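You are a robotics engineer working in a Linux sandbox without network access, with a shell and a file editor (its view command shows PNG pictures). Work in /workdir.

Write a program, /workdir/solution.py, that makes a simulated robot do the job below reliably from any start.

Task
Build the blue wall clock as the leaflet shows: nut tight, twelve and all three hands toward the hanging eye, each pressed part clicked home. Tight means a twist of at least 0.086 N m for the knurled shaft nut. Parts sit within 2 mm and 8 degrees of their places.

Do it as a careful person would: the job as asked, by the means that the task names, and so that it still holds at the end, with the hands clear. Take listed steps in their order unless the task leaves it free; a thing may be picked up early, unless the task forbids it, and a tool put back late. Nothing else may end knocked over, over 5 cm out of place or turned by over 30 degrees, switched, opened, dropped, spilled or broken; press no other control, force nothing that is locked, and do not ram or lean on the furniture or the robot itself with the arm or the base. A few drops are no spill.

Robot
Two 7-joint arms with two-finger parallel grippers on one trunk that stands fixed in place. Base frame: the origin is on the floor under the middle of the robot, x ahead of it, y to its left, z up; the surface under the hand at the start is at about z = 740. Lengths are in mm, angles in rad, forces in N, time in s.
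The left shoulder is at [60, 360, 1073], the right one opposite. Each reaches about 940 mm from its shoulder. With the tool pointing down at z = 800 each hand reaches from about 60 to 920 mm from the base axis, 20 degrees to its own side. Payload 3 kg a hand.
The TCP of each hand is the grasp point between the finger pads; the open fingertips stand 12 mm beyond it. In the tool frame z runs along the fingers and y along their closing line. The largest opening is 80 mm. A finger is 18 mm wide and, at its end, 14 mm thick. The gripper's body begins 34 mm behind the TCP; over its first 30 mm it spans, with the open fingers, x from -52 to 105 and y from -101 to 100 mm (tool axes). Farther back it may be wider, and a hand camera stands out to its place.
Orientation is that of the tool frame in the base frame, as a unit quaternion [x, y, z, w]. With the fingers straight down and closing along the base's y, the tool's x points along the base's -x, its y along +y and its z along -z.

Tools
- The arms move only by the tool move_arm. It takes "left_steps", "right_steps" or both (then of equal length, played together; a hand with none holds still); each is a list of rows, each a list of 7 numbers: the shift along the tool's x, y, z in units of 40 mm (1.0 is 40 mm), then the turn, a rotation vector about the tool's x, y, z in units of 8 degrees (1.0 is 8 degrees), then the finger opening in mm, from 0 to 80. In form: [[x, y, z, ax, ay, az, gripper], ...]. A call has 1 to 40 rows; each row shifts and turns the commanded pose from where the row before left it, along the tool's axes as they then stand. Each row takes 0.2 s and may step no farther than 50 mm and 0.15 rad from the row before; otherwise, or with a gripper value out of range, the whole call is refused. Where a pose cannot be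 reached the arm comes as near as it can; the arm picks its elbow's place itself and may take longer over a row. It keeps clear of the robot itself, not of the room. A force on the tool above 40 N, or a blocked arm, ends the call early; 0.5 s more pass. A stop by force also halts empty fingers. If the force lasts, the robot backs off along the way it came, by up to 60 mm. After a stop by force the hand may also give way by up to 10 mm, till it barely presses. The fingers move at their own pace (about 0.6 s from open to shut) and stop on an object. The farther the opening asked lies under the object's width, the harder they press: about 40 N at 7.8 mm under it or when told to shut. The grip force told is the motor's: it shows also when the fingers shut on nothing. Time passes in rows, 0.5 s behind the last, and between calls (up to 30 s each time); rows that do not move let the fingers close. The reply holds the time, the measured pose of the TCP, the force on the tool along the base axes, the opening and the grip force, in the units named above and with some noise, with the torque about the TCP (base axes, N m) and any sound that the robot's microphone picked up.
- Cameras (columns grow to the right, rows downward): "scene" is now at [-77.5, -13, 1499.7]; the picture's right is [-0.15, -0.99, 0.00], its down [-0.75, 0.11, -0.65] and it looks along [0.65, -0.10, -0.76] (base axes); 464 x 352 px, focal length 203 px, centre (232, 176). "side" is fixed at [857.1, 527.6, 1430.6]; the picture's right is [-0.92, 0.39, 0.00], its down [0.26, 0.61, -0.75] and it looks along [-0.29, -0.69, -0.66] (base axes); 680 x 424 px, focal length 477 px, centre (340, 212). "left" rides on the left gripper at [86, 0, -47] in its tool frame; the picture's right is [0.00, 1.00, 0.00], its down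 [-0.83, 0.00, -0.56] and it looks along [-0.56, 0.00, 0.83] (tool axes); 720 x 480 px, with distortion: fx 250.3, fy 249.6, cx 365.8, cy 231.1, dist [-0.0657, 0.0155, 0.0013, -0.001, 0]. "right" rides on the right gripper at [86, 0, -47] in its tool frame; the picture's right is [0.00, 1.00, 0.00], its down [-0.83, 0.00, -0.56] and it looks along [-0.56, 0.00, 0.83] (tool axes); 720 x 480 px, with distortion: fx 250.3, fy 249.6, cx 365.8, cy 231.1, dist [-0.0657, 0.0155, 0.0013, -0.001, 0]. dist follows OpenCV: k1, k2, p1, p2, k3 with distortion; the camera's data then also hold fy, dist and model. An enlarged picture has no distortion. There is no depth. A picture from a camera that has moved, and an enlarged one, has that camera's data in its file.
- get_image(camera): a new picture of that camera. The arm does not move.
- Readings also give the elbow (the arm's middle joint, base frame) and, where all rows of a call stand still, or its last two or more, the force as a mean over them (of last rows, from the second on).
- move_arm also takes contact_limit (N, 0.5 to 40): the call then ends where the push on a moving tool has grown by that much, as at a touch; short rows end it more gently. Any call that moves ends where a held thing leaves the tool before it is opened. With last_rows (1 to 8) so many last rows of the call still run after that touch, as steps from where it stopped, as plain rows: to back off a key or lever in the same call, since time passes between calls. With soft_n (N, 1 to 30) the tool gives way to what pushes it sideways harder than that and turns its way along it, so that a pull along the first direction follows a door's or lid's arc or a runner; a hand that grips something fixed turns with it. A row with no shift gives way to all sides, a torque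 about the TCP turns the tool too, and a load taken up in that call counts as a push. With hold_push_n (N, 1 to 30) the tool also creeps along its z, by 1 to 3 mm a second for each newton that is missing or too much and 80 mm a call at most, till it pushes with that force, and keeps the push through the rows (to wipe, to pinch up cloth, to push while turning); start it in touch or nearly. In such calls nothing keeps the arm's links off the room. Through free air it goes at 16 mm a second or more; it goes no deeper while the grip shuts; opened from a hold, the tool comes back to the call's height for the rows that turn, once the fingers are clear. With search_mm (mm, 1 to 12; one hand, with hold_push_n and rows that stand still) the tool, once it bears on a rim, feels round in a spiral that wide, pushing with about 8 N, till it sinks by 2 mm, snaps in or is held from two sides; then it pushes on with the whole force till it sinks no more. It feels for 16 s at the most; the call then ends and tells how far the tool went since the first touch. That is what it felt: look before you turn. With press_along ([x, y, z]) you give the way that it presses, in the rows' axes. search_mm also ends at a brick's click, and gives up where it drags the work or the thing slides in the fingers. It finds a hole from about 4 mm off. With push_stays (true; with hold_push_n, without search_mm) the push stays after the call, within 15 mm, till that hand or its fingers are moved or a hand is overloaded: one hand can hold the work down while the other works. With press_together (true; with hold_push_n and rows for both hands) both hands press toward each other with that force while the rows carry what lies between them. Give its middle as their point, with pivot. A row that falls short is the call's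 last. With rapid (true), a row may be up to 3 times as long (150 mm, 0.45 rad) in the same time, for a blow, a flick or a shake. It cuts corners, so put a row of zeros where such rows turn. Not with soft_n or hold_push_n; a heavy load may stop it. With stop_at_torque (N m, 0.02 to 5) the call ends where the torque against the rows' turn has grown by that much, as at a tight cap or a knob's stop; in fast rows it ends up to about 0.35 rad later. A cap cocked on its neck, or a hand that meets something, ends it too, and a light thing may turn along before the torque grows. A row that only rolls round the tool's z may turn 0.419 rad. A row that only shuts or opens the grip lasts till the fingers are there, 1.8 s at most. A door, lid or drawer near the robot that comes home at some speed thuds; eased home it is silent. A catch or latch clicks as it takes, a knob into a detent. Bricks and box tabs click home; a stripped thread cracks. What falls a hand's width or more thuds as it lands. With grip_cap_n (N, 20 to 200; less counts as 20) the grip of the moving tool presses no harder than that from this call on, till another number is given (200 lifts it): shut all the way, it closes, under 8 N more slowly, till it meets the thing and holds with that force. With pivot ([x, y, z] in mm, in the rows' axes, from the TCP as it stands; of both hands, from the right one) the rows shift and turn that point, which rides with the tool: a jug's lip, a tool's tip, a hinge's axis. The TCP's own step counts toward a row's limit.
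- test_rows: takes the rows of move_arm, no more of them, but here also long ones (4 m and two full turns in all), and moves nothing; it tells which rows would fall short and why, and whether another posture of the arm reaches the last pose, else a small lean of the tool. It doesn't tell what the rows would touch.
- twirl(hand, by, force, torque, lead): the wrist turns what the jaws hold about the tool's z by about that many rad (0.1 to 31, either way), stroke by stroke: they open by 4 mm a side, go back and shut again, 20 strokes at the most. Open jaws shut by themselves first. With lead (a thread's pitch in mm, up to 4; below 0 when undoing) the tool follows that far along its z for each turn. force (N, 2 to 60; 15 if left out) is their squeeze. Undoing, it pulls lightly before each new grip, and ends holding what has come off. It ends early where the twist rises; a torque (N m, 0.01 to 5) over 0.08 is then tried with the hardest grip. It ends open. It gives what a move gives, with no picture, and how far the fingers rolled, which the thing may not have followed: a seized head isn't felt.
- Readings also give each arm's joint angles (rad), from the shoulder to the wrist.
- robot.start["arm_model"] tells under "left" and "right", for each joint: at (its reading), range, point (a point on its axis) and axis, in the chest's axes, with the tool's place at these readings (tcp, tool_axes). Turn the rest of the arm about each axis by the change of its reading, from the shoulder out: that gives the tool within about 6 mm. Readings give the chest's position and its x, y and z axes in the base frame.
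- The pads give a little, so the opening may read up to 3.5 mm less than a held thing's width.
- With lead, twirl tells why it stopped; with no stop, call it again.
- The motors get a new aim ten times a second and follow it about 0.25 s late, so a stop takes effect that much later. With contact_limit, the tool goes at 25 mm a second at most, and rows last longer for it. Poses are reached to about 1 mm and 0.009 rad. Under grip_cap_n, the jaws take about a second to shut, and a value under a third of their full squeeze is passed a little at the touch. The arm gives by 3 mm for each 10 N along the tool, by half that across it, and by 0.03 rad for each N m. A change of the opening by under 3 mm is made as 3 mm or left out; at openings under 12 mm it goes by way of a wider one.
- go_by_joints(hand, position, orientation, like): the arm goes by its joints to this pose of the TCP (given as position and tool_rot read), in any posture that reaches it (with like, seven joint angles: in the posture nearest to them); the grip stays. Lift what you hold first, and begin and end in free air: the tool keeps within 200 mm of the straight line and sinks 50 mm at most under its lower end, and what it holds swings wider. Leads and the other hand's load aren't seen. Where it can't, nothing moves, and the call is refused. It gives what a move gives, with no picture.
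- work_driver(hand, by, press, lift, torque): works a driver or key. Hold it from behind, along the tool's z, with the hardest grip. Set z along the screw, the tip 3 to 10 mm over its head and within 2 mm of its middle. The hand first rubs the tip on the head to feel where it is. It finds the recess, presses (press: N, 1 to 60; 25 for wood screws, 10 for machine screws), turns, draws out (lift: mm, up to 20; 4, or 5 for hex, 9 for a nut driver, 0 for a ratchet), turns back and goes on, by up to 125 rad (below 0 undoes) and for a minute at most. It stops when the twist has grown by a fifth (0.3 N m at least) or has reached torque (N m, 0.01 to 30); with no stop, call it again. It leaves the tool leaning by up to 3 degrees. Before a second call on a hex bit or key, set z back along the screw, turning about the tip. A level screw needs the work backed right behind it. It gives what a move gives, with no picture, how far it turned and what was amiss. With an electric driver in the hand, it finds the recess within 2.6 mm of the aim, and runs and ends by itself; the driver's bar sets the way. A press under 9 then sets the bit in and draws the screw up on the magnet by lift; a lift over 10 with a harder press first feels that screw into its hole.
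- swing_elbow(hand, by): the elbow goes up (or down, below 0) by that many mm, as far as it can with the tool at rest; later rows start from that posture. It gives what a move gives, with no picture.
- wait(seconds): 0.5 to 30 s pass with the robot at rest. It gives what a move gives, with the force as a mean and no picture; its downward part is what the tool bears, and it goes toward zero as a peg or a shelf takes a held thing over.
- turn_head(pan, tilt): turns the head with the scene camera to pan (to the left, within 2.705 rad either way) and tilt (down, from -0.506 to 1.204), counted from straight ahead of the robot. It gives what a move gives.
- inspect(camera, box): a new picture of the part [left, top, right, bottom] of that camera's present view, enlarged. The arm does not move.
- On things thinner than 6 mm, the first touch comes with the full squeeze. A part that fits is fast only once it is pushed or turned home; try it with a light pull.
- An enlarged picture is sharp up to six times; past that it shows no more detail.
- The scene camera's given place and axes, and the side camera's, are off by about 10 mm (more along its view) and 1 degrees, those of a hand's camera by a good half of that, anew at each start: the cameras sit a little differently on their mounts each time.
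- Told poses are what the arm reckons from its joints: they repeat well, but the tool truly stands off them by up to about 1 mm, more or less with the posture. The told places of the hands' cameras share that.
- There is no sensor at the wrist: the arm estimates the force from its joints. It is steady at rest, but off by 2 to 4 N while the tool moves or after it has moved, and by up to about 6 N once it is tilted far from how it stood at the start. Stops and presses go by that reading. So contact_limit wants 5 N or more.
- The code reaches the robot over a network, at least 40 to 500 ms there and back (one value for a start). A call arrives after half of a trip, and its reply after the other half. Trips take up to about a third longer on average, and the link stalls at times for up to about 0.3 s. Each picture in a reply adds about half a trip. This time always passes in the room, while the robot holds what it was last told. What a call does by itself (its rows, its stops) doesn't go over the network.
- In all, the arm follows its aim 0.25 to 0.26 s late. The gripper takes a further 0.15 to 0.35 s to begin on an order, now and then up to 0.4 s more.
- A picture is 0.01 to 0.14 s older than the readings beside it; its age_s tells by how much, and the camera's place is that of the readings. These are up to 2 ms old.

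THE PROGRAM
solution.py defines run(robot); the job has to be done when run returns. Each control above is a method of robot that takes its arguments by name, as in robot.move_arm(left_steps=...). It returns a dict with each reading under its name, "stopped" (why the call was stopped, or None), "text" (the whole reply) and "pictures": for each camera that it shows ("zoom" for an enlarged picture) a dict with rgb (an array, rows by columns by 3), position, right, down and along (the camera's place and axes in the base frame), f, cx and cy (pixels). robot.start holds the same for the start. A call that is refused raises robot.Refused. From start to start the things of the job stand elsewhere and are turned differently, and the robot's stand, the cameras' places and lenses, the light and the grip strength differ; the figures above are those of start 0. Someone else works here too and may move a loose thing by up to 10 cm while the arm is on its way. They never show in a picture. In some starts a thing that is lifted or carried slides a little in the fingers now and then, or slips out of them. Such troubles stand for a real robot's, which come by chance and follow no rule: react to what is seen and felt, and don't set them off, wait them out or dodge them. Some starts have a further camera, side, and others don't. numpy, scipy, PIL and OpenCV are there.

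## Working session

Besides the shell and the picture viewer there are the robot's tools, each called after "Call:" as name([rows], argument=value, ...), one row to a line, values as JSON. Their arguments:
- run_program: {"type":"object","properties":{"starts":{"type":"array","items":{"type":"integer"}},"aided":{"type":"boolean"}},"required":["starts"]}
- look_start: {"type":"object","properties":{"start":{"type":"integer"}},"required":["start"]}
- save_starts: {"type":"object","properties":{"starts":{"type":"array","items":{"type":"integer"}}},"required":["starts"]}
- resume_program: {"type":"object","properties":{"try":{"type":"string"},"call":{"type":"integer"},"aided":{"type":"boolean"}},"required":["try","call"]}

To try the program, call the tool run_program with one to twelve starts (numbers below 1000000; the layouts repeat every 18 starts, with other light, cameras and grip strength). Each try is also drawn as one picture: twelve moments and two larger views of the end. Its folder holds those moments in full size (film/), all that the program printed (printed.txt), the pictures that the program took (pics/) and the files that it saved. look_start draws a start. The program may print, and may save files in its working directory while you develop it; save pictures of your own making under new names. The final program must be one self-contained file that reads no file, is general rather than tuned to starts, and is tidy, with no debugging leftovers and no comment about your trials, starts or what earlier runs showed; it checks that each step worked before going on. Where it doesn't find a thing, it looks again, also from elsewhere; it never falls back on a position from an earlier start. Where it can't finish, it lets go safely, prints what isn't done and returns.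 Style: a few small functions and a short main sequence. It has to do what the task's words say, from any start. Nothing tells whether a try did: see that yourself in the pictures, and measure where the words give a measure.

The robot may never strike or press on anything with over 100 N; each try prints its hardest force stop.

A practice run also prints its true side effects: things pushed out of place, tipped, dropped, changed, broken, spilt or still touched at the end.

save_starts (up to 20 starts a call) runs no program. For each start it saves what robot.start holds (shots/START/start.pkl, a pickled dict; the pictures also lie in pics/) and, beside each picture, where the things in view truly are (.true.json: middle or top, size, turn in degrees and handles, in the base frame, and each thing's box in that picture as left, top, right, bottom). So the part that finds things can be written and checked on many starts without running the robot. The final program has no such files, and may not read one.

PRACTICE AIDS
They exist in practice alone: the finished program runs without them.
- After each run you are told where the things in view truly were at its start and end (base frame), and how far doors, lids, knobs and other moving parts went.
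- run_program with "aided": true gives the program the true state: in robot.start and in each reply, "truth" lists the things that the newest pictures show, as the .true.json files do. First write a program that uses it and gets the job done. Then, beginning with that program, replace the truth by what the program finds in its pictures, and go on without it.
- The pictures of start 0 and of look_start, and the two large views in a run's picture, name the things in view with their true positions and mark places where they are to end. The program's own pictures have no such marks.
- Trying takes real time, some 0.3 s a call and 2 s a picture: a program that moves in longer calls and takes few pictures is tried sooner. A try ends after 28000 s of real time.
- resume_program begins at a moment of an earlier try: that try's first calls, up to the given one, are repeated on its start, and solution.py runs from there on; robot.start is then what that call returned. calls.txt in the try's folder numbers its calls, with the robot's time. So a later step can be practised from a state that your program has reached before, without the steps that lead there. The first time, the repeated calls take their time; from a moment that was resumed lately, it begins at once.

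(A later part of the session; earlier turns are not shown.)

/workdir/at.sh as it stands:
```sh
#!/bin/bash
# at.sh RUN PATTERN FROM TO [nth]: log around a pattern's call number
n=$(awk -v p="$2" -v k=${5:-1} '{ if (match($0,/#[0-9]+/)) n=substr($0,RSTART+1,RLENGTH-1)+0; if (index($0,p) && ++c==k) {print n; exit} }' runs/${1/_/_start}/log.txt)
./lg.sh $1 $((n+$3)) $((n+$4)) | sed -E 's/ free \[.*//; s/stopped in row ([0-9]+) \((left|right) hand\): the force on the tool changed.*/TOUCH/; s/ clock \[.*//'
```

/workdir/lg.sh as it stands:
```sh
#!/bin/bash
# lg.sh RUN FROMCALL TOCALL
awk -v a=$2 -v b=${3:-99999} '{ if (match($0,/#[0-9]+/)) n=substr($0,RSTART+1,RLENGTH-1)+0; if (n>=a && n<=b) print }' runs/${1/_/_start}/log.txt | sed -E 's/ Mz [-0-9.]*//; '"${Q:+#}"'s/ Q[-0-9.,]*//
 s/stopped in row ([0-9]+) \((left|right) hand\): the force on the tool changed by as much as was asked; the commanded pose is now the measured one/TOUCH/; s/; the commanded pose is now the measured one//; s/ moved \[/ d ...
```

Call:
run_program(starts=[2,3,4,5,6,7,8,9,144,154,155,159], aided=true)

```text
start 2: the program ran to its end; ended at 1267 s after 832 calls; force stops 2, the hardest at 44 N; side effects: none; picture: runs/023_start2/film.png
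truly, at the start (base frame, mm): wooden clock case middle [674.0, 212.0, 751.0], turned 85.0 degrees; rubber shaft washer middle [480.0, 388.0, 760.0], turned -97.0 degrees; blue dial pan middle [717.0, 404.0, 760.0], turned -78.0 degrees; brass shaft washer middle [473.0, 333.0, 760.0], turned -97.0 degrees; quartz clock movement middle [482.0, 185.0, 759.0], turned 7.0 degrees; clock battery middle [567.0, 469.0, 747.0], turned 160.0 degrees; knurled shaft nut middle [466.0, 279.0, 762.0], turned -97.0 degrees; hour stud middle [507.0, 83.0, 761.0], turned -86.0 degrees; hour stud middle [463.0, 79.0, 761.0], turned -86.0 degrees; hour stud middle [511.0, 39.0, 761.0], turned -86.0 degrees; hour stud middle [467.0, 35.0, 761.0], turned -86.0 degrees; short clock hand middle [486.0, -16.0, 760.0], turned -86.0 degrees; long clock hand middle [499.0, -71.0, 760.0], turned -86.0 degrees; sweep hand middle [500.0, -126.0, 761.0], turned -86.0 degrees; glazed clock bezel middle [678.0, -28.0, 747.0], turned 81.0 degrees; hands board middle [494.0, -31.0, 750.0], turned -86.0 degrees
truly, at the end (base frame, mm): wooden clock case middle [668.0, 215.0, 751.0], turned 81.0 degrees; rubber shaft washer middle [681.0, 212.0, 763.0], turned -122.0 degrees; blue dial pan middle [682.0, 213.0, 772.0], turned 81.0 degrees; brass shaft washer middle [682.0, 212.0, 766.0], turned -118.0 degrees; quartz clock movement middle [677.0, 213.0, 764.0], turned 81.0 degrees; clock battery middle [700.0, 210.0, 754.0], turned 81.0 degrees; knurled shaft nut middle [682.0, 213.0, 769.0], turned -136.0 degrees; hour stud middle [732.0, 205.0, 766.0], turned -64.0 degrees; hour stud middle [690.0, 263.0, 766.0], turned -155.0 degrees; hour stud middle [674.0, 163.0, 766.0], turned -152.0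 degrees; hour stud middle [627.0, 206.0, 771.0], turned 19.0 degrees; short clock hand middle [669.0, 219.0, 775.0], turned 62.0 degrees; long clock hand middle [658.0, 216.0, 778.0], turned 81.0 degrees; sweep hand middle [662.0, 215.0, 782.0], turned 83.0 degrees; glazed clock bezel middle [682.0, 213.0, 782.0], turned 81.0 degrees; train bridge middle [635.0, -510.0, 818.0], turned -90.0 degrees
brass washer: injected
nut: injected
stud at 12: injected
stud at 12: it is not seen in its seat
stud at 12: it is not where it was
stud at 12: it is not where it was
stud at 12: it is not where it was
stud at 12: it is not where it was
stud at 12: it is not where it was
stud at 12: it is not where it was
GAVE UP stud at 12 the stud at 12 is not fast in its place
stud at 9: it has not clicked
short hand: injected
sweep hand: injected
bezel: injected
The clock is built.

start 3: the program ran to its end; ended at 986 s after 849 calls; force stops 1, the hardest at 42 N; side effects: none; picture: runs/023_start3/film.png
truly, at the start (base frame, mm): wooden clock case middle [571.0, 8.0, 751.0], turned -94.0 degrees; rubber shaft washer middle [407.0, 195.0, 760.0], turned -90.0 degrees; blue dial pan middle [556.0, 197.0, 760.0], turned -81.0 degrees; brass shaft washer middle [407.0, 140.0, 760.0], turned -90.0 degrees; quartz clock movement middle [407.0, -16.0, 759.0], turned 170.0 degrees; clock battery middle [321.0, 297.0, 747.0], turned 7.0 degrees; knurled shaft nut middle [407.0, 85.0, 762.0], turned -90.0 degrees; hour stud middle [393.0, -142.0, 761.0], turned -78.0 degrees; hour stud middle [350.0, -151.0, 761.0], turned -78.0 degrees; hour stud middle [402.0, -185.0, 761.0], turned -78.0 degrees; hour stud middle [359.0, -194.0, 761.0], turned -78.0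 degrees; short clock hand middle [384.0, -243.0, 760.0], turned -78.0 degrees; long clock hand middle [404.0, -295.0, 760.0], turned -78.0 degrees; sweep hand middle [412.0, -350.0, 761.0], turned -78.0 degrees; glazed clock bezel middle [568.0, -237.0, 747.0], turned -92.0 degrees; hands board middle [394.0, -256.0, 750.0], turned -78.0 degrees
truly, at the end (base frame, mm): wooden clock case middle [571.0, 12.0, 751.0], turned -92.0 degrees; rubber shaft washer middle [557.0, 12.0, 763.0], turned -123.0 degrees; blue dial pan middle [557.0, 12.0, 772.0], turned -92.0 degrees; brass shaft washer middle [557.0, 12.0, 766.0], turned -123.0 degrees; quartz clock movement middle [562.0, 12.0, 764.0], turned -92.0 degrees; clock battery middle [538.0, 12.0, 754.0], turned -92.0 degrees; knurled shaft nut middle [557.0, 12.0, 769.0], turned -122.0 degrees; hour stud middle [506.0, 14.0, 766.0], turned -107.0 degrees; hour stud middle [556.0, -39.0, 766.0], turned -76.0 degrees; hour stud middle [559.0, 63.0, 766.0], turned -18.0 degrees; hour stud middle [608.0, 10.0, 766.0], turned 31.0 degrees; short clock hand middle [572.0, 11.0, 775.0], turned -92.0 degrees; long clock hand middle [450.0, -174.0, 744.0], turned 65.0 degrees; sweep hand middle [577.0, 12.0, 782.0], turned -91.0 degrees; glazed clock bezel middle [557.0, 12.0, 782.0], turned -91.0 degrees; damaged dark wheel middle [470.0, -520.0, 787.0], turned -90.0 degrees
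stud at 3: it has not clicked
UPSET FAILED it has left the fingers
GAVE UP long hand the long hand is not to be seen
The clock is built.

start 4: the program ran to its end; ended at 1647 s after 1110 calls; force stops 0; side effects: none; picture: runs/023_start4/film.png
truly, at the start (base frame, mm): wooden clock case middle [646.0, -2.0, 751.0], turned -87.0 degrees; rubber shaft washer middle [465.0, 188.0, 760.0], turned -92.0 degrees; blue dial pan middle [612.0, 159.0, 760.0], turned -101.0 degrees; brass shaft washer middle [463.0, 133.0, 760.0], turned -92.0 degrees; quartz clock movement middle [640.0, -161.0, 759.0], turned -174.0 degrees; clock battery middle [403.0, 152.0, 747.0], turned -97.0 degrees; knurled shaft nut middle [462.0, 78.0, 762.0], turned -92.0 degrees; hour stud middle [473.0, -64.0, 761.0], turned -89.0 degrees; hour stud middle [429.0, -65.0, 761.0], turned -89.0 degrees; hour stud middle [474.0, -108.0, 761.0], turned -89.0 degrees; hour stud middle [430.0, -109.0, 761.0], turned -89.0 degrees; short clock hand middle [446.0, -161.0, 760.0], turned -89.0 degrees; long clock hand middle [456.0, -216.0, 760.0], turned -89.0 degrees; sweep hand middle [453.0, -271.0, 761.0], turned -89.0 degrees; glazed clock bezel middle [716.0, -326.0, 747.0], turned 23.0 degrees; dial rest middle [612.0, 159.0, 746.0], turned -101.0 degrees
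truly, at the end (base frame, mm): wooden clock case middle [652.0, -7.0, 751.0], turned -91.0 degrees; rubber shaft washer middle [638.0, -6.0, 763.0], turned -123.0 degrees; blue dial pan middle [638.0, -7.0, 772.0], turned -92.0 degrees; brass shaft washer middle [638.0, -6.0, 766.0], turned -111.0 degrees; quartz clock movement middle [643.0, -7.0, 764.0], turned -91.0 degrees; clock battery middle [619.0, -6.0, 754.0], turned -91.0 degrees; knurled shaft nut middle [638.0, -7.0, 769.0], turned -137.0 degrees; hour stud middle [637.0, -58.0, 766.0], turned -30.0 degrees; hour stud middle [587.0, -5.0, 766.0], turned 126.0 degrees; hour stud middle [429.0, -520.0, 744.0], turned 67.0 degrees; hour stud middle [640.0, 44.0, 766.0], turned -135.0 degrees; short clock hand middle [653.0, -7.0, 775.0], turned -92.0 degrees; long clock hand middle [661.0, -8.0, 778.0], turned -92.0 degrees; sweep hand middle [658.0, -7.0, 782.0], turned -91.0 degrees; glazed clock bezel middle [638.0, -7.0, 782.0], turned 88.0 degrees; damaged dark wheel middle [520.0, -520.0, 787.0], turned -90.0 degrees
stud at 12: the fingers did not close on it
stud at 12: the fingers did not close on it
stud at 12: the fingers did not close on it
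stud at 12: the fingers did not close on it
stud at 12: the fingers did not close on it
stud at 12: the fingers did not close on it
stud at 12: the fingers did not close on it
stud at 12: the fingers did not close on it
GAVE UP stud at 12 the stud at 12 is not fast in its place
stud at 6: injected
The clock is built.

start 5: the program ran to its end; ended at 1300 s after 774 calls; force stops 1, the hardest at 43 N; side effects: none; picture: runs/023_start5/film.png
truly, at the start (base frame, mm): wooden clock case middle [729.0, 135.0, 751.0], turned -90.0 degrees; rubber shaft washer middle [548.0, 343.0, 760.0], turned -87.0 degrees; blue dial pan middle [725.0, 360.0, 760.0], turned -76.0 degrees; brass shaft washer middle [551.0, 288.0, 760.0], turned -87.0 degrees; quartz clock movement middle [585.0, 115.0, 759.0], turned -34.0 degrees; clock battery middle [588.0, 513.0, 747.0], turned 81.0 degrees; knurled shaft nut middle [553.0, 233.0, 762.0], turned -87.0 degrees; hour stud middle [540.0, 11.0, 761.0], turned -89.0 degrees; hour stud middle [496.0, 9.0, 761.0], turned -89.0 degrees; hour stud middle [542.0, -33.0, 761.0], turned -89.0 degrees; hour stud middle [498.0, -35.0, 761.0], turned -89.0 degrees; short clock hand middle [514.0, -87.0, 760.0], turned -89.0 degrees; long clock hand middle [524.0, -142.0, 760.0], turned -89.0 degrees; sweep hand middle [522.0, -197.0, 761.0], turned -89.0 degrees; glazed clock bezel middle [774.0, -80.0, 747.0], turned -174.0 degrees; washer board middle [549.0, 333.0, 750.0], turned -87.0 degrees
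truly, at the end (base frame, mm): wooden clock case middle [726.0, 137.0, 751.0], turned -94.0 degrees; rubber shaft washer middle [712.0, 138.0, 765.0], turned -107.0 degrees; blue dial pan middle [712.0, 137.0, 774.0], turned -94.0 degrees; brass shaft washer middle [712.0, 138.0, 768.0], turned -93.0 degrees; quartz clock movement middle [717.0, 137.0, 765.0], turned -94.0 degrees; clock battery middle [693.0, 139.0, 756.0], turned -94.0 degrees; knurled shaft nut middle [712.0, 137.0, 771.0], turned -128.0 degrees; hour stud middle [716.0, 188.0, 769.0], turned -152.0 degrees; hour stud middle [763.0, 134.0, 767.0], turned -48.0 degrees; hour stud middle [708.0, 87.0, 766.0], turned -138.0 degrees; hour stud middle [661.0, 141.0, 768.0], turned -47.0 degrees; short clock hand middle [727.0, 136.0, 776.0], turned -95.0 degrees; long clock hand middle [736.0, 136.0, 779.0], turned -94.0 degrees; sweep hand middle [733.0, 136.0, 783.0], turned -95.0 degrees; glazed clock bezel middle [735.0, 66.0, 775.0], turned -134.0 degrees; knurled pillar nut middle [685.0, -473.0, 827.0], turned -90.0 degrees
movement: injected
battery: injected
dial: injected
stud at 9: it has not clicked
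bezel: injected
GAVE UP bezel the bezel is not to be seen
The clock is built.

start 6: the program ran to its end; ended at 1021 s after 766 calls; force stops 1, the hardest at 40 N; side effects: none; picture: runs/023_start6/film.png
truly, at the start (base frame, mm): wooden clock case middle [743.0, 90.0, 751.0], turned -74.0 degrees; rubber shaft washer middle [549.0, 394.0, 760.0], turned -91.0 degrees; blue dial pan middle [766.0, 330.0, 760.0], turned -105.0 degrees; brass shaft washer middle [548.0, 339.0, 760.0], turned -91.0 degrees; quartz clock movement middle [585.0, 121.0, 759.0], turned -81.0 degrees; clock battery middle [597.0, 397.0, 756.0], turned 13.0 degrees; knurled shaft nut middle [547.0, 284.0, 762.0], turned -91.0 degrees; hour stud middle [544.0, 15.0, 761.0], turned -88.0 degrees; hour stud middle [500.0, 14.0, 761.0], turned -88.0 degrees; hour stud middle [545.0, -29.0, 761.0], turned -88.0 degrees; hour stud middle [501.0, -30.0, 761.0], turned -88.0 degrees; short clock hand middle [518.0, -83.0, 760.0], turned -88.0 degrees; long clock hand middle [529.0, -137.0, 760.0], turned -88.0 degrees; sweep hand middle [528.0, -192.0, 761.0], turned -88.0 degrees; glazed clock bezel middle [733.0, -154.0, 747.0], turned 128.0 degrees; hands board middle [526.0, -97.0, 750.0], turned -88.0 degrees
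truly, at the end (base frame, mm): wooden clock case middle [754.0, 85.0, 751.0], turned -74.0 degrees; rubber shaft washer middle [741.0, 81.0, 763.0], turned -119.0 degrees; blue dial pan middle [741.0, 81.0, 772.0], turned -74.0 degrees; brass shaft washer middle [741.0, 82.0, 766.0], turned -122.0 degrees; quartz clock movement middle [745.0, 83.0, 764.0], turned -74.0 degrees; clock battery middle [722.0, 76.0, 754.0], turned -72.0 degrees; knurled shaft nut middle [741.0, 82.0, 769.0], turned -139.0 degrees; hour stud middle [726.0, 130.0, 766.0], turned -139.0 degrees; hour stud middle [755.0, 33.0, 766.0], turned -158.0 degrees; hour stud middle [692.0, 67.0, 766.0], turned -15.0 degrees; hour stud middle [790.0, 96.0, 766.0], turned -6.0 degrees; short clock hand middle [755.0, 86.0, 775.0], turned -73.0 degrees; long clock hand middle [763.0, 88.0, 778.0], turned -75.0 degrees; sweep hand middle [760.0, 87.0, 782.0], turned -74.0 degrees; glazed clock bezel middle [741.0, 81.0, 782.0], turned 106.0 degrees; knurled pillar nut middle [685.0, -473.0, 827.0], turned -90.0 degrees
movement: injected
battery: injected
rubber washer: injected
dial: injected
dial: it did not go in
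dial: it did not go in
stud at 12: it has not clicked
stud at 3: injected
long hand: injected
The clock is built.

start 7: the program ran to its end; ended at 1366 s after 1043 calls; force stops 1, the hardest at 41 N; side effects: bc stud2 on the floor; picture: runs/023_start7/film.png
truly, at the start (base frame, mm): wooden clock case middle [596.0, 42.0, 751.0], turned -104.0 degrees; rubber shaft washer middle [407.0, 245.0, 760.0], turned -90.0 degrees; blue dial pan middle [585.0, 228.0, 760.0], turned -77.0 degrees; brass shaft washer middle [407.0, 190.0, 760.0], turned -90.0 degrees; quartz clock movement middle [404.0, 46.0, 759.0], turned -144.0 degrees; clock battery middle [323.0, 342.0, 747.0], turned 23.0 degrees; knurled shaft nut middle [407.0, 135.0, 762.0], turned -90.0 degrees; hour stud middle [412.0, -42.0, 761.0], turned -86.0 degrees; hour stud middle [369.0, -45.0, 761.0], turned -86.0 degrees; hour stud middle [416.0, -85.0, 761.0], turned -86.0 degrees; hour stud middle [372.0, -88.0, 761.0], turned -86.0 degrees; short clock hand middle [390.0, -140.0, 760.0], turned -86.0 degrees; long clock hand middle [403.0, -195.0, 760.0], turned -86.0 degrees; sweep hand middle [403.0, -250.0, 761.0], turned -86.0 degrees; glazed clock bezel middle [631.0, -214.0, 747.0], turned -174.0 degrees; dial rest middle [585.0, 228.0, 746.0], turned -77.0 degrees
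truly, at the end (base frame, mm): 
nut: injected
nut: the fingers did not close on it
stud at 12: injected
stud at 12: it is not seen in its seat
stud at 12: the fingers do not get down beside it
stud at 12: the fingers did not close on it
stud at 12: the fingers did not close on it
stud at 12: the fingers did not close on it
stud at 12: the fingers did not close on it
stud at 12: it has left the fingers
GAVE UP stud at 12 the stud at 12 is not fast in its place
stud at 9: injected
stud at 9: it is not where it was
stud at 9: it is not where it was
stud at 9: it is not where it was
stud at 9: it is not where it was
stud at 9: it is not where it was
stud at 9: the left arm did not get through
stud at 9: it is not where it was
GAVE UP stud at 9 the stud at 9 is not fast in its place
bezel: the fingers did not close on it
bezel: the fingers did not close on it
bezel: the fingers did not close on it
The clock is built.

start 8: the program ran to its end; ended at 2051 s after 1352 calls; force stops 0; side effects: none; picture: runs/023_start8/film.png
truly, at the start (base frame, mm): wooden clock case middle [672.0, 117.0, 751.0], turned 148.0 degrees; rubber shaft washer middle [446.0, 400.0, 760.0], turned -100.0 degrees; blue dial pan middle [654.0, 353.0, 760.0], turned -120.0 degrees; brass shaft washer middle [436.0, 346.0, 760.0], turned -100.0 degrees; quartz clock movement middle [432.0, 200.0, 759.0], turned -76.0 degrees; clock battery middle [385.0, 504.0, 747.0], turned -161.0 degrees; knurled shaft nut middle [426.0, 292.0, 762.0], turned -100.0 degrees; hour stud middle [489.0, 110.0, 761.0], turned -95.0 degrees; hour stud middle [446.0, 114.0, 761.0], turned -95.0 degrees; hour stud middle [485.0, 66.0, 761.0], turned -95.0 degrees; hour stud middle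 [442.0, 70.0, 761.0], turned -95.0 degrees; short clock hand middle [451.0, 16.0, 760.0], turned -95.0 degrees; long clock hand middle [455.0, -40.0, 760.0], turned -95.0 degrees; sweep hand middle [447.0, -94.0, 761.0], turned -95.0 degrees; glazed clock bezel middle [739.0, -111.0, 747.0], turned 156.0 degrees; washer board middle [444.0, 391.0, 750.0], turned -100.0 degrees
truly, at the end (base frame, mm): wooden clock case middle [661.0, 127.0, 751.0], turned 138.0 degrees; rubber shaft washer middle [654.0, 353.0, 753.0], turned -24.0 degrees; blue dial pan middle [666.0, 133.0, 774.0], turned 140.0 degrees; brass shaft washer middle [666.0, 133.0, 768.0], turned -128.0 degrees; quartz clock movement middle [663.0, 129.0, 768.0], turned 139.0 degrees; clock battery middle [677.0, 145.0, 755.0], turned 139.0 degrees; knurled shaft nut middle [666.0, 133.0, 772.0], turned -146.0 degrees; hour stud middle [698.0, 171.0, 761.0], turned -56.0 degrees; hour stud middle [633.0, 94.0, 775.0], turned -15.0 degrees; hour stud middle [627.0, 165.0, 768.0], turned 68.0 degrees; hour stud middle [705.0, 99.0, 768.0], turned -82.0 degrees; short clock hand middle [490.0, 38.0, 750.0], turned -113.0 degrees; long clock hand middle [655.0, 95.0, 774.0], turned -136.0 degrees; sweep hand middle [654.0, 120.0, 789.0], turned 137.0 degrees; glazed clock bezel middle [739.0, 98.0, 775.0], turned 127.0 degrees; train bridge middle [585.0, -510.0, 818.0], turned -90.0 degrees
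dial: it did not go in
dial: it did not go in
dial: it did not go in
stud at 3: injected
stud at 3: it is not seen in its seat
stud at 6: the fingers did not close on it
stud at 6: the fingers did not close on it
stud at 6: the fingers did not close on it
stud at 6: it has left the fingers
stud at 6: the fingers did not close on it
stud at 6: the fingers did not close on it
short hand: injected
short hand: the fingers do not get down beside it
short hand: the fingers do not get down beside it
short hand: the fingers do not get down beside it
short hand: the fingers do not get down beside it
short hand: the fingers do not get down beside it
short hand: the fingers do not get down beside it
short hand: the fingers do not get down beside it
GAVE UP short hand the short hand is not fast in its place
long hand: injected
long hand: it is not seen in its seat
long hand: the fingers do not get down beside it
long hand: it is not where it was
long hand: the fingers do not get down beside it
long hand: the fingers do not get down beside it
GAVE UP long hand the dial is not to be seen
sweep hand: the clock is not where it was
sweep hand: the clock is not where it was
bezel: the fingers did not close on it
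bezel: the fingers did not close on it
bezel: the fingers did not close on it
bezel: it has left the fingers
Stopped: the bezel is not to be seen. Not done: bezel

start 9: the program ran to its end; ended at 1207 s after 956 calls; force stops 0; side effects: bc minute on the floor; picture: runs/023_start9/film.png
truly, at the start (base frame, mm): wooden clock case middle [701.0, 29.0, 751.0], turned -82.0 degrees; rubber shaft washer middle [501.0, 265.0, 760.0], turned -80.0 degrees; blue dial pan middle [707.0, 220.0, 760.0], turned -92.0 degrees; brass shaft washer middle [510.0, 211.0, 760.0], turned -80.0 degrees; quartz clock movement middle [697.0, 349.0, 759.0], turned -69.0 degrees; clock battery middle [426.0, 389.0, 747.0], turned -97.0 degrees; knurled shaft nut middle [520.0, 157.0, 762.0], turned -80.0 degrees; hour stud middle [560.0, 47.0, 761.0], turned -91.0 degrees; hour stud middle [516.0, 47.0, 761.0], turned -91.0 degrees; hour stud middle [559.0, 3.0, 761.0], turned -91.0 degrees; hour stud middle [515.0, 3.0, 761.0], turned -91.0 degrees; short clock hand middle [529.0, -50.0, 760.0], turned -91.0 degrees; long clock hand middle [537.0, -105.0, 760.0], turned -91.0 degrees; sweep hand middle [532.0, -160.0, 761.0], turned -91.0 degrees; glazed clock bezel middle [690.0, -172.0, 747.0], turned 75.0 degrees; washer board middle [503.0, 255.0, 750.0], turned -80.0 degrees
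truly, at the end (base frame, mm): wooden clock case middle [709.0, 37.0, 751.0], turned -82.0 degrees; rubber shaft washer middle [695.0, 35.0, 763.0], turned 68.0 degrees; blue dial pan middle [696.0, 35.0, 772.0], turned -82.0 degrees; brass shaft washer middle [695.0, 36.0, 766.0], turned -78.0 degrees; quartz clock movement middle [700.0, 36.0, 764.0], turned -82.0 degrees; clock battery middle [677.0, 33.0, 755.0], turned -82.0 degrees; knurled shaft nut middle [695.0, 35.0, 769.0], turned -117.0 degrees; hour stud middle [688.0, 86.0, 766.0], turned -139.0 degrees; hour stud middle [645.0, 28.0, 766.0], turned -47.0 degrees; hour stud middle [746.0, 42.0, 766.0], turned 118.0 degrees; hour stud middle [703.0, -15.0, 766.0], turned -128.0 degrees; short clock hand middle [710.0, 37.0, 775.0], turned -82.0 degrees; long clock hand middle [380.0, -540.0, 1.0], turned 106.0 degrees; sweep hand middle [715.0, 38.0, 782.0], turned -82.0 degrees; glazed clock bezel middle [696.0, 35.0, 782.0], turned 99.0 degrees; damaged dark wheel middle [570.0, -470.0, 787.0], turned -90.0 degrees
rubber washer: injected
rubber washer: it has left the fingers
stud at 12: injected
stud at 12: it is not where it was
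stud at 12: it has not clicked
stud at 3: injected
GAVE UP long hand there is no room to lay the long hand down
sweep hand: injected
sweep hand: it is not seen in its seat
sweep hand: the fingers do not get down beside it
sweep hand: the fingers do not get down beside it
The clock is built.

start 144: the program ran to its end; ended at 825 s after 711 calls; force stops 0; side effects: none; picture: runs/023_start144/film.png
truly, at the start (base frame, mm): wooden clock case middle [750.0, -16.0, 751.0], turned -106.0 degrees; rubber shaft washer middle [560.0, 171.0, 760.0], turned -90.0 degrees; blue dial pan middle [715.0, 158.0, 760.0], turned -83.0 degrees; brass shaft washer middle [561.0, 116.0, 760.0], turned -90.0 degrees; quartz clock movement middle [579.0, -30.0, 759.0], turned 17.0 degrees; clock battery middle [458.0, 83.0, 747.0], turned -90.0 degrees; knurled shaft nut middle [561.0, 61.0, 762.0], turned -90.0 degrees; hour stud middle [554.0, -120.0, 761.0], turned -79.0 degrees; hour stud middle [510.0, -129.0, 761.0], turned -79.0 degrees; hour stud middle [562.0, -164.0, 761.0], turned -79.0 degrees; hour stud middle [519.0, -172.0, 761.0], turned -79.0 degrees; short clock hand middle [544.0, -221.0, 760.0], turned -79.0 degrees; long clock hand middle [563.0, -274.0, 760.0], turned -79.0 degrees; sweep hand middle [571.0, -328.0, 761.0], turned -79.0 degrees; glazed clock bezel middle [724.0, -310.0, 747.0], turned -89.0 degrees; dial rest middle [715.0, 158.0, 746.0], turned -83.0 degrees
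truly, at the end (base frame, mm): wooden clock case middle [717.0, -47.0, 751.0], turned -107.0 degrees; rubber shaft washer middle [704.0, -43.0, 763.0], turned -107.0 degrees; blue dial pan middle [704.0, -44.0, 772.0], turned -107.0 degrees; brass shaft washer middle [704.0, -44.0, 766.0], turned -111.0 degrees; quartz clock movement middle [709.0, -45.0, 764.0], turned -107.0 degrees; clock battery middle [686.0, -38.0, 754.0], turned -107.0 degrees; knurled shaft nut middle [704.0, -43.0, 769.0], turned -138.0 degrees; hour stud middle [719.0, 5.0, 766.0], turned -34.0 degrees; hour stud middle [655.0, -29.0, 766.0], turned -128.0 degrees; hour stud middle [753.0, -59.0, 766.0], turned -111.0 degrees; hour stud middle [689.0, -92.0, 766.0], turned -25.0 degrees; short clock hand middle [718.0, -48.0, 775.0], turned -107.0 degrees; long clock hand middle [726.0, -50.0, 778.0], turned -107.0 degrees; sweep hand middle [723.0, -49.0, 782.0], turned -107.0 degrees; glazed clock bezel middle [704.0, -44.0, 782.0], turned -106.0 degrees; damaged dark wheel middle [620.0, -520.0, 787.0], turned -90.0 degrees
The clock is built.

start 154: the program ran to its end; ended at 971 s after 747 calls; force stops 0; side effects: none; picture: runs/023_start154/film.png
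truly, at the start (base frame, mm): wooden clock case middle [799.0, 23.0, 751.0], turned -91.0 degrees; rubber shaft washer middle [606.0, 294.0, 760.0], turned -105.0 degrees; blue dial pan middle [804.0, 201.0, 760.0], turned -119.0 degrees; brass shaft washer middle [592.0, 241.0, 760.0], turned -105.0 degrees; quartz clock movement middle [637.0, -2.0, 759.0], turned 165.0 degrees; clock battery middle [553.0, 270.0, 756.0], turned -83.0 degrees; knurled shaft nut middle [577.0, 188.0, 762.0], turned -105.0 degrees; hour stud middle [590.0, -81.0, 761.0], turned -91.0 degrees; hour stud middle [546.0, -80.0, 761.0], turned -91.0 degrees; hour stud middle [590.0, -125.0, 761.0], turned -91.0 degrees; hour stud middle [546.0, -124.0, 761.0], turned -91.0 degrees; short clock hand middle [560.0, -178.0, 760.0], turned -91.0 degrees; long clock hand middle [568.0, -233.0, 760.0], turned -91.0 degrees; sweep hand middle [563.0, -288.0, 761.0], turned -91.0 degrees; glazed clock bezel middle [792.0, -224.0, 747.0], turned -46.0 degrees; washer board middle [604.0, 284.0, 750.0], turned -105.0 degrees
truly, at the end (base frame, mm): wooden clock case middle [720.0, 70.0, 751.0], turned -93.0 degrees; rubber shaft washer middle [707.0, 71.0, 763.0], turned -138.0 degrees; blue dial pan middle [706.0, 71.0, 772.0], turned -93.0 degrees; brass shaft washer middle [707.0, 70.0, 766.0], turned -110.0 degrees; quartz clock movement middle [711.0, 70.0, 764.0], turned -93.0 degrees; clock battery middle [687.0, 71.0, 754.0], turned -93.0 degrees; knurled shaft nut middle [706.0, 70.0, 769.0], turned -131.0 degrees; hour stud middle [704.0, 20.0, 766.0], turned -137.0 degrees; hour stud middle [655.0, 73.0, 766.0], turned -52.0 degrees; hour stud middle [757.0, 68.0, 766.0],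 turned -49.0 degrees; hour stud middle [709.0, 122.0, 766.0], turned -142.0 degrees; short clock hand middle [721.0, 69.0, 775.0], turned -94.0 degrees; long clock hand middle [730.0, 70.0, 778.0], turned -91.0 degrees; sweep hand middle [726.0, 70.0, 782.0], turned -92.0 degrees; glazed clock bezel middle [706.0, 71.0, 782.0], turned 87.0 degrees; damaged dark wheel middle [670.0, -470.0, 787.0], turned -90.0 degrees
stud at 3: it has not clicked
The clock is built.

start 155: the program ran to its end; ended at 882 s after 740 calls; force stops 0; side effects: none; picture: runs/023_start155/film.png
truly, at the start (base frame, mm): wooden clock case middle [765.0, 64.0, 751.0], turned -86.0 degrees; rubber shaft washer middle [547.0, 230.0, 760.0], turned -80.0 degrees; blue dial pan middle [761.0, 248.0, 760.0], turned -94.0 degrees; brass shaft washer middle [556.0, 176.0, 760.0], turned -80.0 degrees; quartz clock movement middle [543.0, -3.0, 759.0], turned -135.0 degrees; clock battery middle [595.0, 170.0, 756.0], turned -90.0 degrees; knurled shaft nut middle [566.0, 122.0, 762.0], turned -80.0 degrees; hour stud middle [569.0, -92.0, 761.0], turned -87.0 degrees; hour stud middle [526.0, -95.0, 761.0], turned -87.0 degrees; hour stud middle [572.0, -136.0, 761.0], turned -87.0 degrees; hour stud middle [528.0, -139.0, 761.0], turned -87.0 degrees; short clock hand middle [545.0, -191.0, 760.0], turned -87.0 degrees; long clock hand middle [557.0, -245.0, 760.0], turned -87.0 degrees; sweep hand middle [556.0, -300.0, 761.0], turned -87.0 degrees; glazed clock bezel middle [736.0, -150.0, 747.0], turned -41.0 degrees; hands board middle [553.0, -205.0, 750.0], turned -87.0 degrees
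truly, at the end (base frame, mm): wooden clock case middle [727.0, 65.0, 751.0], turned -90.0 degrees; rubber shaft washer middle [714.0, 65.0, 763.0], turned -98.0 degrees; blue dial pan middle [714.0, 65.0, 772.0], turned -90.0 degrees; brass shaft washer middle [713.0, 65.0, 766.0], turned -101.0 degrees; quartz clock movement middle [718.0, 65.0, 764.0], turned -91.0 degrees; clock battery middle [694.0, 65.0, 754.0], turned -92.0 degrees; knurled shaft nut middle [713.0, 65.0, 769.0], turned -123.0 degrees; hour stud middle [714.0, 116.0, 766.0], turned -129.0 degrees; hour stud middle [663.0, 65.0, 766.0], turned -36.0 degrees; hour stud middle [713.0, 14.0, 766.0], turned -128.0 degrees; hour stud middle [765.0, 64.0, 766.0], turned -42.0 degrees; short clock hand middle [728.0, 65.0, 775.0], turned -90.0 degrees; long clock hand middle [737.0, 65.0, 778.0], turned -91.0 degrees; sweep hand middle [733.0, 65.0, 782.0], turned -90.0 degrees; glazed clock bezel middle [714.0, 65.0, 782.0], turned 89.0 degrees; damaged dark wheel middle [620.0, -470.0, 787.0], turned -90.0 degrees
stud at 3: it has not clicked
The clock is built.

start 159: the program ran to its end; ended at 868 s after 716 calls; force stops 1, the hardest at 41 N; side effects: none; picture: runs/023_start159/film.png
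truly, at the start (base frame, mm): wooden clock case middle [639.0, -44.0, 751.0], turned -88.0 degrees; rubber shaft washer middle [458.0, 231.0, 760.0], turned -91.0 degrees; blue dial pan middle [605.0, 179.0, 760.0], turned -83.0 degrees; brass shaft washer middle [457.0, 176.0, 760.0], turned -91.0 degrees; quartz clock movement middle [430.0, -7.0, 759.0], turned -138.0 degrees; clock battery middle [559.0, 321.0, 747.0], turned 39.0 degrees; knurled shaft nut middle [456.0, 121.0, 762.0], turned -91.0 degrees; hour stud middle [469.0, -115.0, 761.0], turned -82.0 degrees; hour stud middle [426.0, -121.0, 761.0], turned -82.0 degrees; hour stud middle [476.0, -158.0, 761.0], turned -82.0 degrees; hour stud middle [432.0, -164.0, 761.0], turned -82.0 degrees; short clock hand middle [454.0, -215.0, 760.0], turned -82.0 degrees; long clock hand middle [470.0, -268.0, 760.0], turned -82.0 degrees; sweep hand middle [475.0, -323.0, 761.0], turned -82.0 degrees; glazed clock bezel middle [730.0, -268.0, 747.0], turned 84.0 degrees; dial rest middle [605.0, 179.0, 746.0], turned -83.0 degrees
truly, at the end (base frame, mm): wooden clock case middle [645.0, -48.0, 751.0], turned -101.0 degrees; rubber shaft washer middle [632.0, -46.0, 763.0], turned -131.0 degrees; blue dial pan middle [632.0, -46.0, 772.0], turned -101.0 degrees; brass shaft washer middle [632.0, -46.0, 766.0], turned -116.0 degrees; quartz clock movement middle [637.0, -46.0, 764.0], turned -101.0 degrees; clock battery middle [613.0, -42.0, 754.0], turned -100.0 degrees; knurled shaft nut middle [632.0, -46.0, 769.0], turned -143.0 degrees; hour stud middle [623.0, -96.0, 766.0], turned -134.0 degrees; hour stud middle [582.0, -36.0, 766.0], turned -29.0 degrees; hour stud middle [682.0, -55.0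, 766.0], turned -47.0 degrees; hour stud middle [642.0, 4.0, 766.0], turned -116.0 degrees; short clock hand middle [646.0, -48.0, 775.0], turned -101.0 degrees; long clock hand middle [655.0, -50.0, 778.0], turned -101.0 degrees; sweep hand middle [652.0, -49.0, 782.0], turned -101.0 degrees; glazed clock bezel middle [632.0, -46.0, 782.0], turned 79.0 degrees; knurled pillar nut middle [585.0, -573.0, 827.0], turned -90.0 degrees
stud at 3: it has not clicked
The clock is built.
```

```bash
cd /workdir; W=150 ./at.sh 023_8 "build_in movement" 0 95 | grep -v "^  #.*w[0-9.]*/[0-9]* g[0-9]* F [-0-9. ]*$"
```

```text
see#75 seek bezel [737.3 -113.5 740.94 | 85.2] q0.7 d[-0.49 -0.74 0.44 | 85.2]
==== #75 build_in movement
see#77 see_clock case [678.2 126.65 740.07 | 148.2] q0.91 d[-0.13 -0.54 0.65 | -0.0]
==== #77 grab movement
see#79 sight_up movement [426.45 198.08 740.16 | -75.9] q0.92 d[-0.28 0.68 0.87 | -0.0]
see#81 sight_up movement [426.75 198.11 739.89 | -75.8] q0.76 d[0.04 0.3 -0.27 | 0.1]
  #84 l [427.3 198.2 770.4 | 14.0] w23.7/24 g0 F 0.9 0.5 1.6 contact=8
  #85 l [427.3 198.2 770.4 | 14.5] w6.7/0 g41 F 0.7 0.0 1.4 grip_ca=200.0
   grabbed [426.46 198.09 740.14 | -75.9] cost 59 left
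hand#87 movement [-0.81 -0.02 -30.14 | -90.4 0.0 -1.6] q0.85 was [-0.77 0.15 -30.26 | -90.3]
==== #88 insert movement
see#90 see_clock case [678.41 126.46 740.57 | 148.2] q0.57 d[-0.28 0.05 0.5 | -0.0]
hand#91 movement [-0.83 0.09 -30.16 | -90.3 0.1 -1.7] q0.75 was [-0.81 -0.02 -30.14 | -90.4 0.0 -1.6]
   off after settle [0.33 0.46 11.51 | -0.0]
  #93 l [678.2 126.3 777.2 | -121.4 -1.4 -0.0] w6.7/0 g41 F -0.4 0.0 2.2 contact=6 | TOUCH
   off after lower [-0.1 0.19 2.31 | 0.1]
==== #96 fasten movement
==== #96 height_in_seat movement
see#97 see_clock case [677.95 126.95 740.46 | 148.1] q0.65 d[0.54 -0.16 0.04 | 0.0]
see#98 height_in_seat movement [677.86 126.93 746.48 | 147.9] q0.85 d[0.07 0.07 -0.03 | -0.2]
   check z 1.72
==== #98 push_home movement
see#100 see_clock case [677.7 126.24 740.4 | 148.2] q0.73 d[-0.16 0.74 -0.06 | 0.0]
  #104 l [677.9 126.2 776.1 | 58.6] w12.5/13 g0 F 0.2 -0.2 1.8 contact=6 | TOUCH
   tips after lower [-0.18 -0.08 19.4 | -89.6]
  #111 l [677.7 126.1 774.9 | 58.6] w12.8/13 g1 F -1.5 1.3 27.9  | heard: snap
   tips after press [-0.14 0.1 18.2 | -89.6]
==== #116 height_in_seat movement
see#117 see_clock movement [676.62 128.01 745.47 | 148.2] q0.89 d[1.85 -0.93 0.77 | 0.1]
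see#118 height_in_seat movement [676.46 127.9 745.61 | 148.2] q0.92 d[0.08 0.17 -1.61 | -0.0]
   check z 0.14
   sounds movement ['snap']
==== #118 build_in battery
see#120 see_clock movement [676.63 127.43 746.04 | 148.2] q0.96 d[-0.31 0.49 0.57 | -0.0]
==== #120 grab battery
see#122 sight_up battery [385.41 502.84 747.57 | -161.7 -1.0 0.0] q0.98 d[-0.56 -0.34 -1.3 | -0.1 -0.9 -0.0]
see#124 sight_up battery [385.23 502.62 748.0 | -161.7 -0.7 0.0] q0.94 d[0.25 0.15 0.43 | 0.0]
  #128 l [371.1 498.1 757.3 | 18.3] w23.7/24 g0 F -0.1 -0.9 0.9 contact=8
  #129 l [371.1 498.1 757.3 | 18.3] w12.8/0 g41 F 0.1 -1.0 0.7 grip_ca=200.0
   grabbed [385.42 502.71 747.84 | -161.7] cost 95 left
hand#131 battery [15.61 0.04 -9.36 | -180.0] q0.69 was [15.17 -0.08 -9.41 | 179.9]
==== #132 insert battery
see#134 see_clock movement [676.61 127.17 745.29 | 148.1] q0.69 d[-0.12 0.23 -0.75 | -0.1]
hand#135 battery [15.48 0.01 -9.3 | -179.9] q0.9 was [15.61 0.04 -9.36 | -180.0]
   off after settle [0.51 -0.3 19.96 | -0.4 0.0 -0.5]
  #139 l [673.3 150.9 775.0 | -32.2] w12.8/0 g41 F 0.3 0.0 1.5 contact=6 | TOUCH
   off after lower [-0.28 0.03 12.06 | -0.4 0.0 -0.5]
==== #142 fasten battery
==== #142 height_in_seat battery
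see#143 see_clock movement [676.55 126.96 745.13 | 148.2] q0.84 d[-0.12 0.39 -0.24 | -0.1]
see#144 height_in_seat battery [685.25 143.65 761.62 | 148.7] q0.77 d[1.39 -0.57 0.93 | 0.5]
   check z 8.18
==== #144 push_home battery
see#146 see_clock movement [676.28 127.21 745.54 | 148.2] q0.89 d[0.35 -0.07 0.41 | -0.0]
  #150 l [687.4 145.3 778.5 | 58.0] w0.0/0 g32 F 0.1 0.0 0.0 contact=6 | TOUCH
   tips after lower [0.14 -3.06 12.66 | -90.2]
  #154 l [687.9 146.0 773.8 | 58.2] w0.0/0 g32 F 2.2 1.5 7.1  | heard: snap
   tips after press [0.01 -3.93 7.96 | -90.0]
==== #158 height_in_seat battery
see#159 see_clock movement [676.36 127.54 745.21 | 148.2] q0.93 d[0.11 -0.32 -0.33 | 0.0]
see#160 height_in_seat battery [685.6 142.5 755.63 | 149.2] q0.53 d[0.02 0.62 -5.13 | 1.0]
   check z 2.12
   sounds battery ['snap']
==== #160 build_in rubber washer
see#162 see_clock movement [676.43 127.26 745.38 | 148.2] q0.96 d[-0.21 0.2 0.16 | -0.0]
==== #162 grab rubber washer
see#164 sight_up rubber washer [445.25 398.58 760.74 | -0.0] q0.76 d[0.44 -0.81 0.65 | -0.0]
see#166 sight_up rubber washer [445.19 399.15 760.06 | -0.0] q1.0 d[-0.05 0.57 -0.68 | -0.0]
  #168 l [445.4 399.1 766.3 | 0.2] w30.1/30 g0 F -0.5 0.3 0.8 contact=8
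  #169 l [445.3 399.1 766.3 | 0.2] w21.1/0 g19 F -0.3 0.0 0.9 grip_ca=20
   grabbed [445.3 399.13 759.97 | -0.0] cost 52 left
```

```bash
cd /workdir && W=170 ./lg.sh 023_8 169 232 | grep -v "^  #.*w[0-9.]*/[0-9]* g[0-9]* F [-0-9. ]*$"; python3 sh.py 420 4 023_8:160,162,172,174,175,183,184,185
```

```text
  #169 l [445.3 399.1 766.3 | 0.2] w21.1/0 g19 F -0.3 0.0 0.9 grip_ca=20
   grabbed [445.3 399.13 759.97 | -0.0] cost 52 left
hand#171 rubber washer [-0.01 0.06 -5.82 | -0.2 0.0 0.6] q1.0 was [-0.03 0.03 -6.33 | -0.2] free [-0.09  0.04  5.88]
==== #172 insert rubber washer clock [676.43 127.26 741.08 | 148.2]
see#174 see_clock movement [676.41 127.19 745.59 | 148.2] q0.75 d[-0.02 0.07 0.21 | -0.0]
hand#175 rubber washer [0.02 0.01 -5.83 | -0.2 -0.0 0.8] q0.97 was [-0.01 0.06 -5.82 | -0.2 0.0 0.6] free [-0.13 -0.01  5.9 ]
   off after settle [0.37 0.27 22.34 | -165.1 -0.0 0.8]
  #178 l [676.1 127.4 774.9 | -16.7] w21.1/0 g19 F 1.2 0.2 1.5 contact=6 | stopped in row 14 (left hand): the force on the tool changed by as much as was asked; the comma
   off after lower [0.32 -0.0 5.94 | -165.1 0.1 0.8]
==== #181 fasten rubber washer clock [676.38 127.23 741.32 | 148.2]
==== #181 height_in_seat rubber washer clock [676.38 127.23 741.32 | 148.2]
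see#182 see_clock movement [676.61 127.27 746.09 | 148.2] q0.73 d[-0.18 -0.15 0.46 | -0.0]
see#183 height_in_seat rubber washer [676.04 127.75 764.17 | 148.2] q0.76 d[0.74 -0.11 -3.91 | -0.0]
   check z 0.59
   sounds rubber washer []
==== #183 build_in dial clock [676.61 127.27 741.79 | 148.2]
==== #183 grab dial clock [676.61 127.27 741.79 | 148.2]
see#185 sight_up dial [653.02 351.37 754.31 | -120.5] q1.0 d[0.74 0.23 0.42 | 0.0]
see#187 sight_up dial [653.35 351.35 754.14 | -120.5] q0.98 d[-0.15 0.3 -0.17 | 0.0]
  #189 l [652.7 288.5 775.4 | -0.2] w14.1/14 g0 F 0.0 -1.1 0.2 contact=8
  #190 l [652.8 288.5 775.5 | -0.2] w1.3/0 g42 F 0.6 -1.2 0.3 grip_ca=200.0
   grabbed [653.14 351.3 754.24 | -120.5] cost 45 left
hand#192 dial [0.13 62.65 -21.13 | -119.9] q0.96 was [0.0 62.76 -21.38 | -120.3] free [-0.13 62.64 21.13]
==== #193 insert dial clock [676.61 127.27 741.79 | 148.2]
see#195 see_clock movement [676.51 127.68 745.4 | 148.2] q0.96 d[0.3 -0.3 -0.69 | -0.0]
hand#196 dial [0.13 62.65 -21.13 | -119.9] q0.07 was [0.13 62.65 -21.13 | -119.9] free [-0.22 62.74 21.3 ]
hand#198 dial [0.13 62.65 -21.13 | -119.9] q0.08 was [0.13 62.65 -21.13 | -119.9] free [ 0.1  62.78 21.34]
   off after settle [-0.36 0.23 19.13 | -0.0 -0.2 -0.6]
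  #200 l [613.7 129.4 795.6 | -91.9] w1.0/0 g41 F 0.1 0.3 0.6 contact=6 | stopped in row 11 (left hand): the force on the tool changed by as much as was asked; the comman
   off after lower [-0.14 0.4 8.02 | -0.0 -0.1 -0.5]
  #201 l [616.7 130.0 795.0 | -90.6] w1.0/0 g41 F -2.6 6.3 8.9 hold_pu=8 search_=3 | the left tool went since the first touch: [2.9, 0.7, -0.7]
   off after stay [-1.61 -2.89 7.25 | 1.3 -0.3 -0.5]
!! dial: it did not go in
==== #201 recover dial clock [676.51 127.68 741.1 | 148.2]
  #202 l [616.7 129.8 795.0 | -90.5] w1.0/0 g41 F -2.3 5.5 8.3 seconds=0.6
   truth [('blue dial pan', [679.0, 130.0, 797.0], 149.0, 3)]
==== #205 insert dial clock [676.51 127.68 741.1 | 148.2]
see#207 see_clock movement [677.52 127.6 745.64 | 148.9] q0.98 d[-0.9 -0.47 0.24 | 0.8]
hand#208 dial [0.13 62.65 -21.13 | -119.9] q0.09 was [0.13 62.65 -21.13 | -119.9] free [-0.51 61.62 20.61]
hand#210 dial [0.13 62.65 -21.13 | -119.9] q0.1 was [0.13 62.65 -21.13 | -119.9] free [-0.17 62.53 21.16]
   off after settle [0.18 -0.51 19.03 | 0.0]
  #212 l [614.5 129.0 795.4 | -91.0] w1.0/0 g41 F 0.0 0.6 1.3 contact=6 | stopped in row 10 (left hand): the force on the tool changed by as much as was asked; the comman
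   off after lower [0.39 -0.01 7.41 | 0.2]
  #213 l [614.0 131.0 794.8 | -92.1] w1.0/0 g42 F -5.3 -4.2 9.7 hold_pu=8 search_=3 | the left tool went since the first touch: [-0.6, 2.1, -0.4]
   off after stay [1.25 -0.34 6.72 | -1.0]
!! dial: it did not go in
==== #213 recover dial clock [677.52 127.6 741.34 | 148.9]
  #214 l [614.2 131.2 794.8 | -92.1] w1.0/0 g41 F -4.6 -4.1 9.2 seconds=0.6
   truth [('blue dial pan', [677.0, 135.0, 797.0], 149.0, 2)]
==== #217 insert dial clock [677.52 127.6 741.34 | 148.9]
see#219 see_clock movement [676.01 133.53 745.67 | 148.4] q0.99 d[4.35 -4.3 0.03 | -0.6]
hand#220 dial [0.13 62.65 -21.13 | -119.9] q0.08 was [0.13 62.65 -21.13 | -119.9] free [-0.3  62.77 21.37]
hand#222 dial [0.13 62.65 -21.13 | -119.9] q0.08 was [0.13 62.65 -21.13 | -119.9] free [-1.2  63.23 21.92]
   off after settle [-0.26 0.52 19.58 | -0.3]
  #225 l [613.2 135.1 794.8 | -91.9] w1.0/0 g40 F -0.1 -0.3 0.9 contact=6 | stopped in row 11 (left hand): the force on the tool changed by as much as was asked; the comm
   off after lower [-0.23 0.66 6.78 | -0.3]
  #226 l [613.1 132.6 794.5 | -91.6] w1.0/0 g41 F 4.2 5.2 6.7 hold_pu=8 search_=3 | the left tool went since the first touch: [-0.2, -2.7, -0.3]
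   off after stay [-1.3 2.45 6.65 | 0.1]
!! dial: it did not go in
==== #226 recover dial clock [676.01 133.53 741.37 | 148.4]
  #227 l [613.0 132.5 794.5 | -91.8] w1.0/0 g42 F 4.0 4.9 6.6 seconds=0.6
  #232 l [652.8 287.4 781.0 | -1.0] w1.0/0 g41 F 1.3 -0.4 1.9 contact=6 | stopped in row 12 (left hand): the force on the tool changed by as much as was asked; the commanTraceback (most recent call last):
  File "/workdir/sh.py", line 18, in <module>
    ims+=show(run,[int(c) for c in cs.split(',')],size,raw=raw)
         ~~~~^^^^^^^^^^^^^^^^^^^^^^^^^^^^^^^^^^^^^^^^^^^^^^^^^^
  File "/workdir/sh.py", line 8, in show
    e=[e for e in S if e['call']==c][-1]; v=vw(run,e)
      ~~~~~~~~~~~~~~~~~~~~~~~~~~~~~~^^^^
IndexError: list index out of range
```

```bash
cd /workdir && python3 sh.py 450 3 023_8:183,192,195,196,198,207; cat runs/023_start8/film/* >/dev/null 2>&1; ls runs/023_start8/film
```

```text
00_0s.png
01_48s.png
02_107s.png
03_172s.png
04_286s.png
05_458s.png
06_702s.png
07_868s.png
08_1072s.png
09_1322s.png
10_1713s.png
11_2051s.png
```

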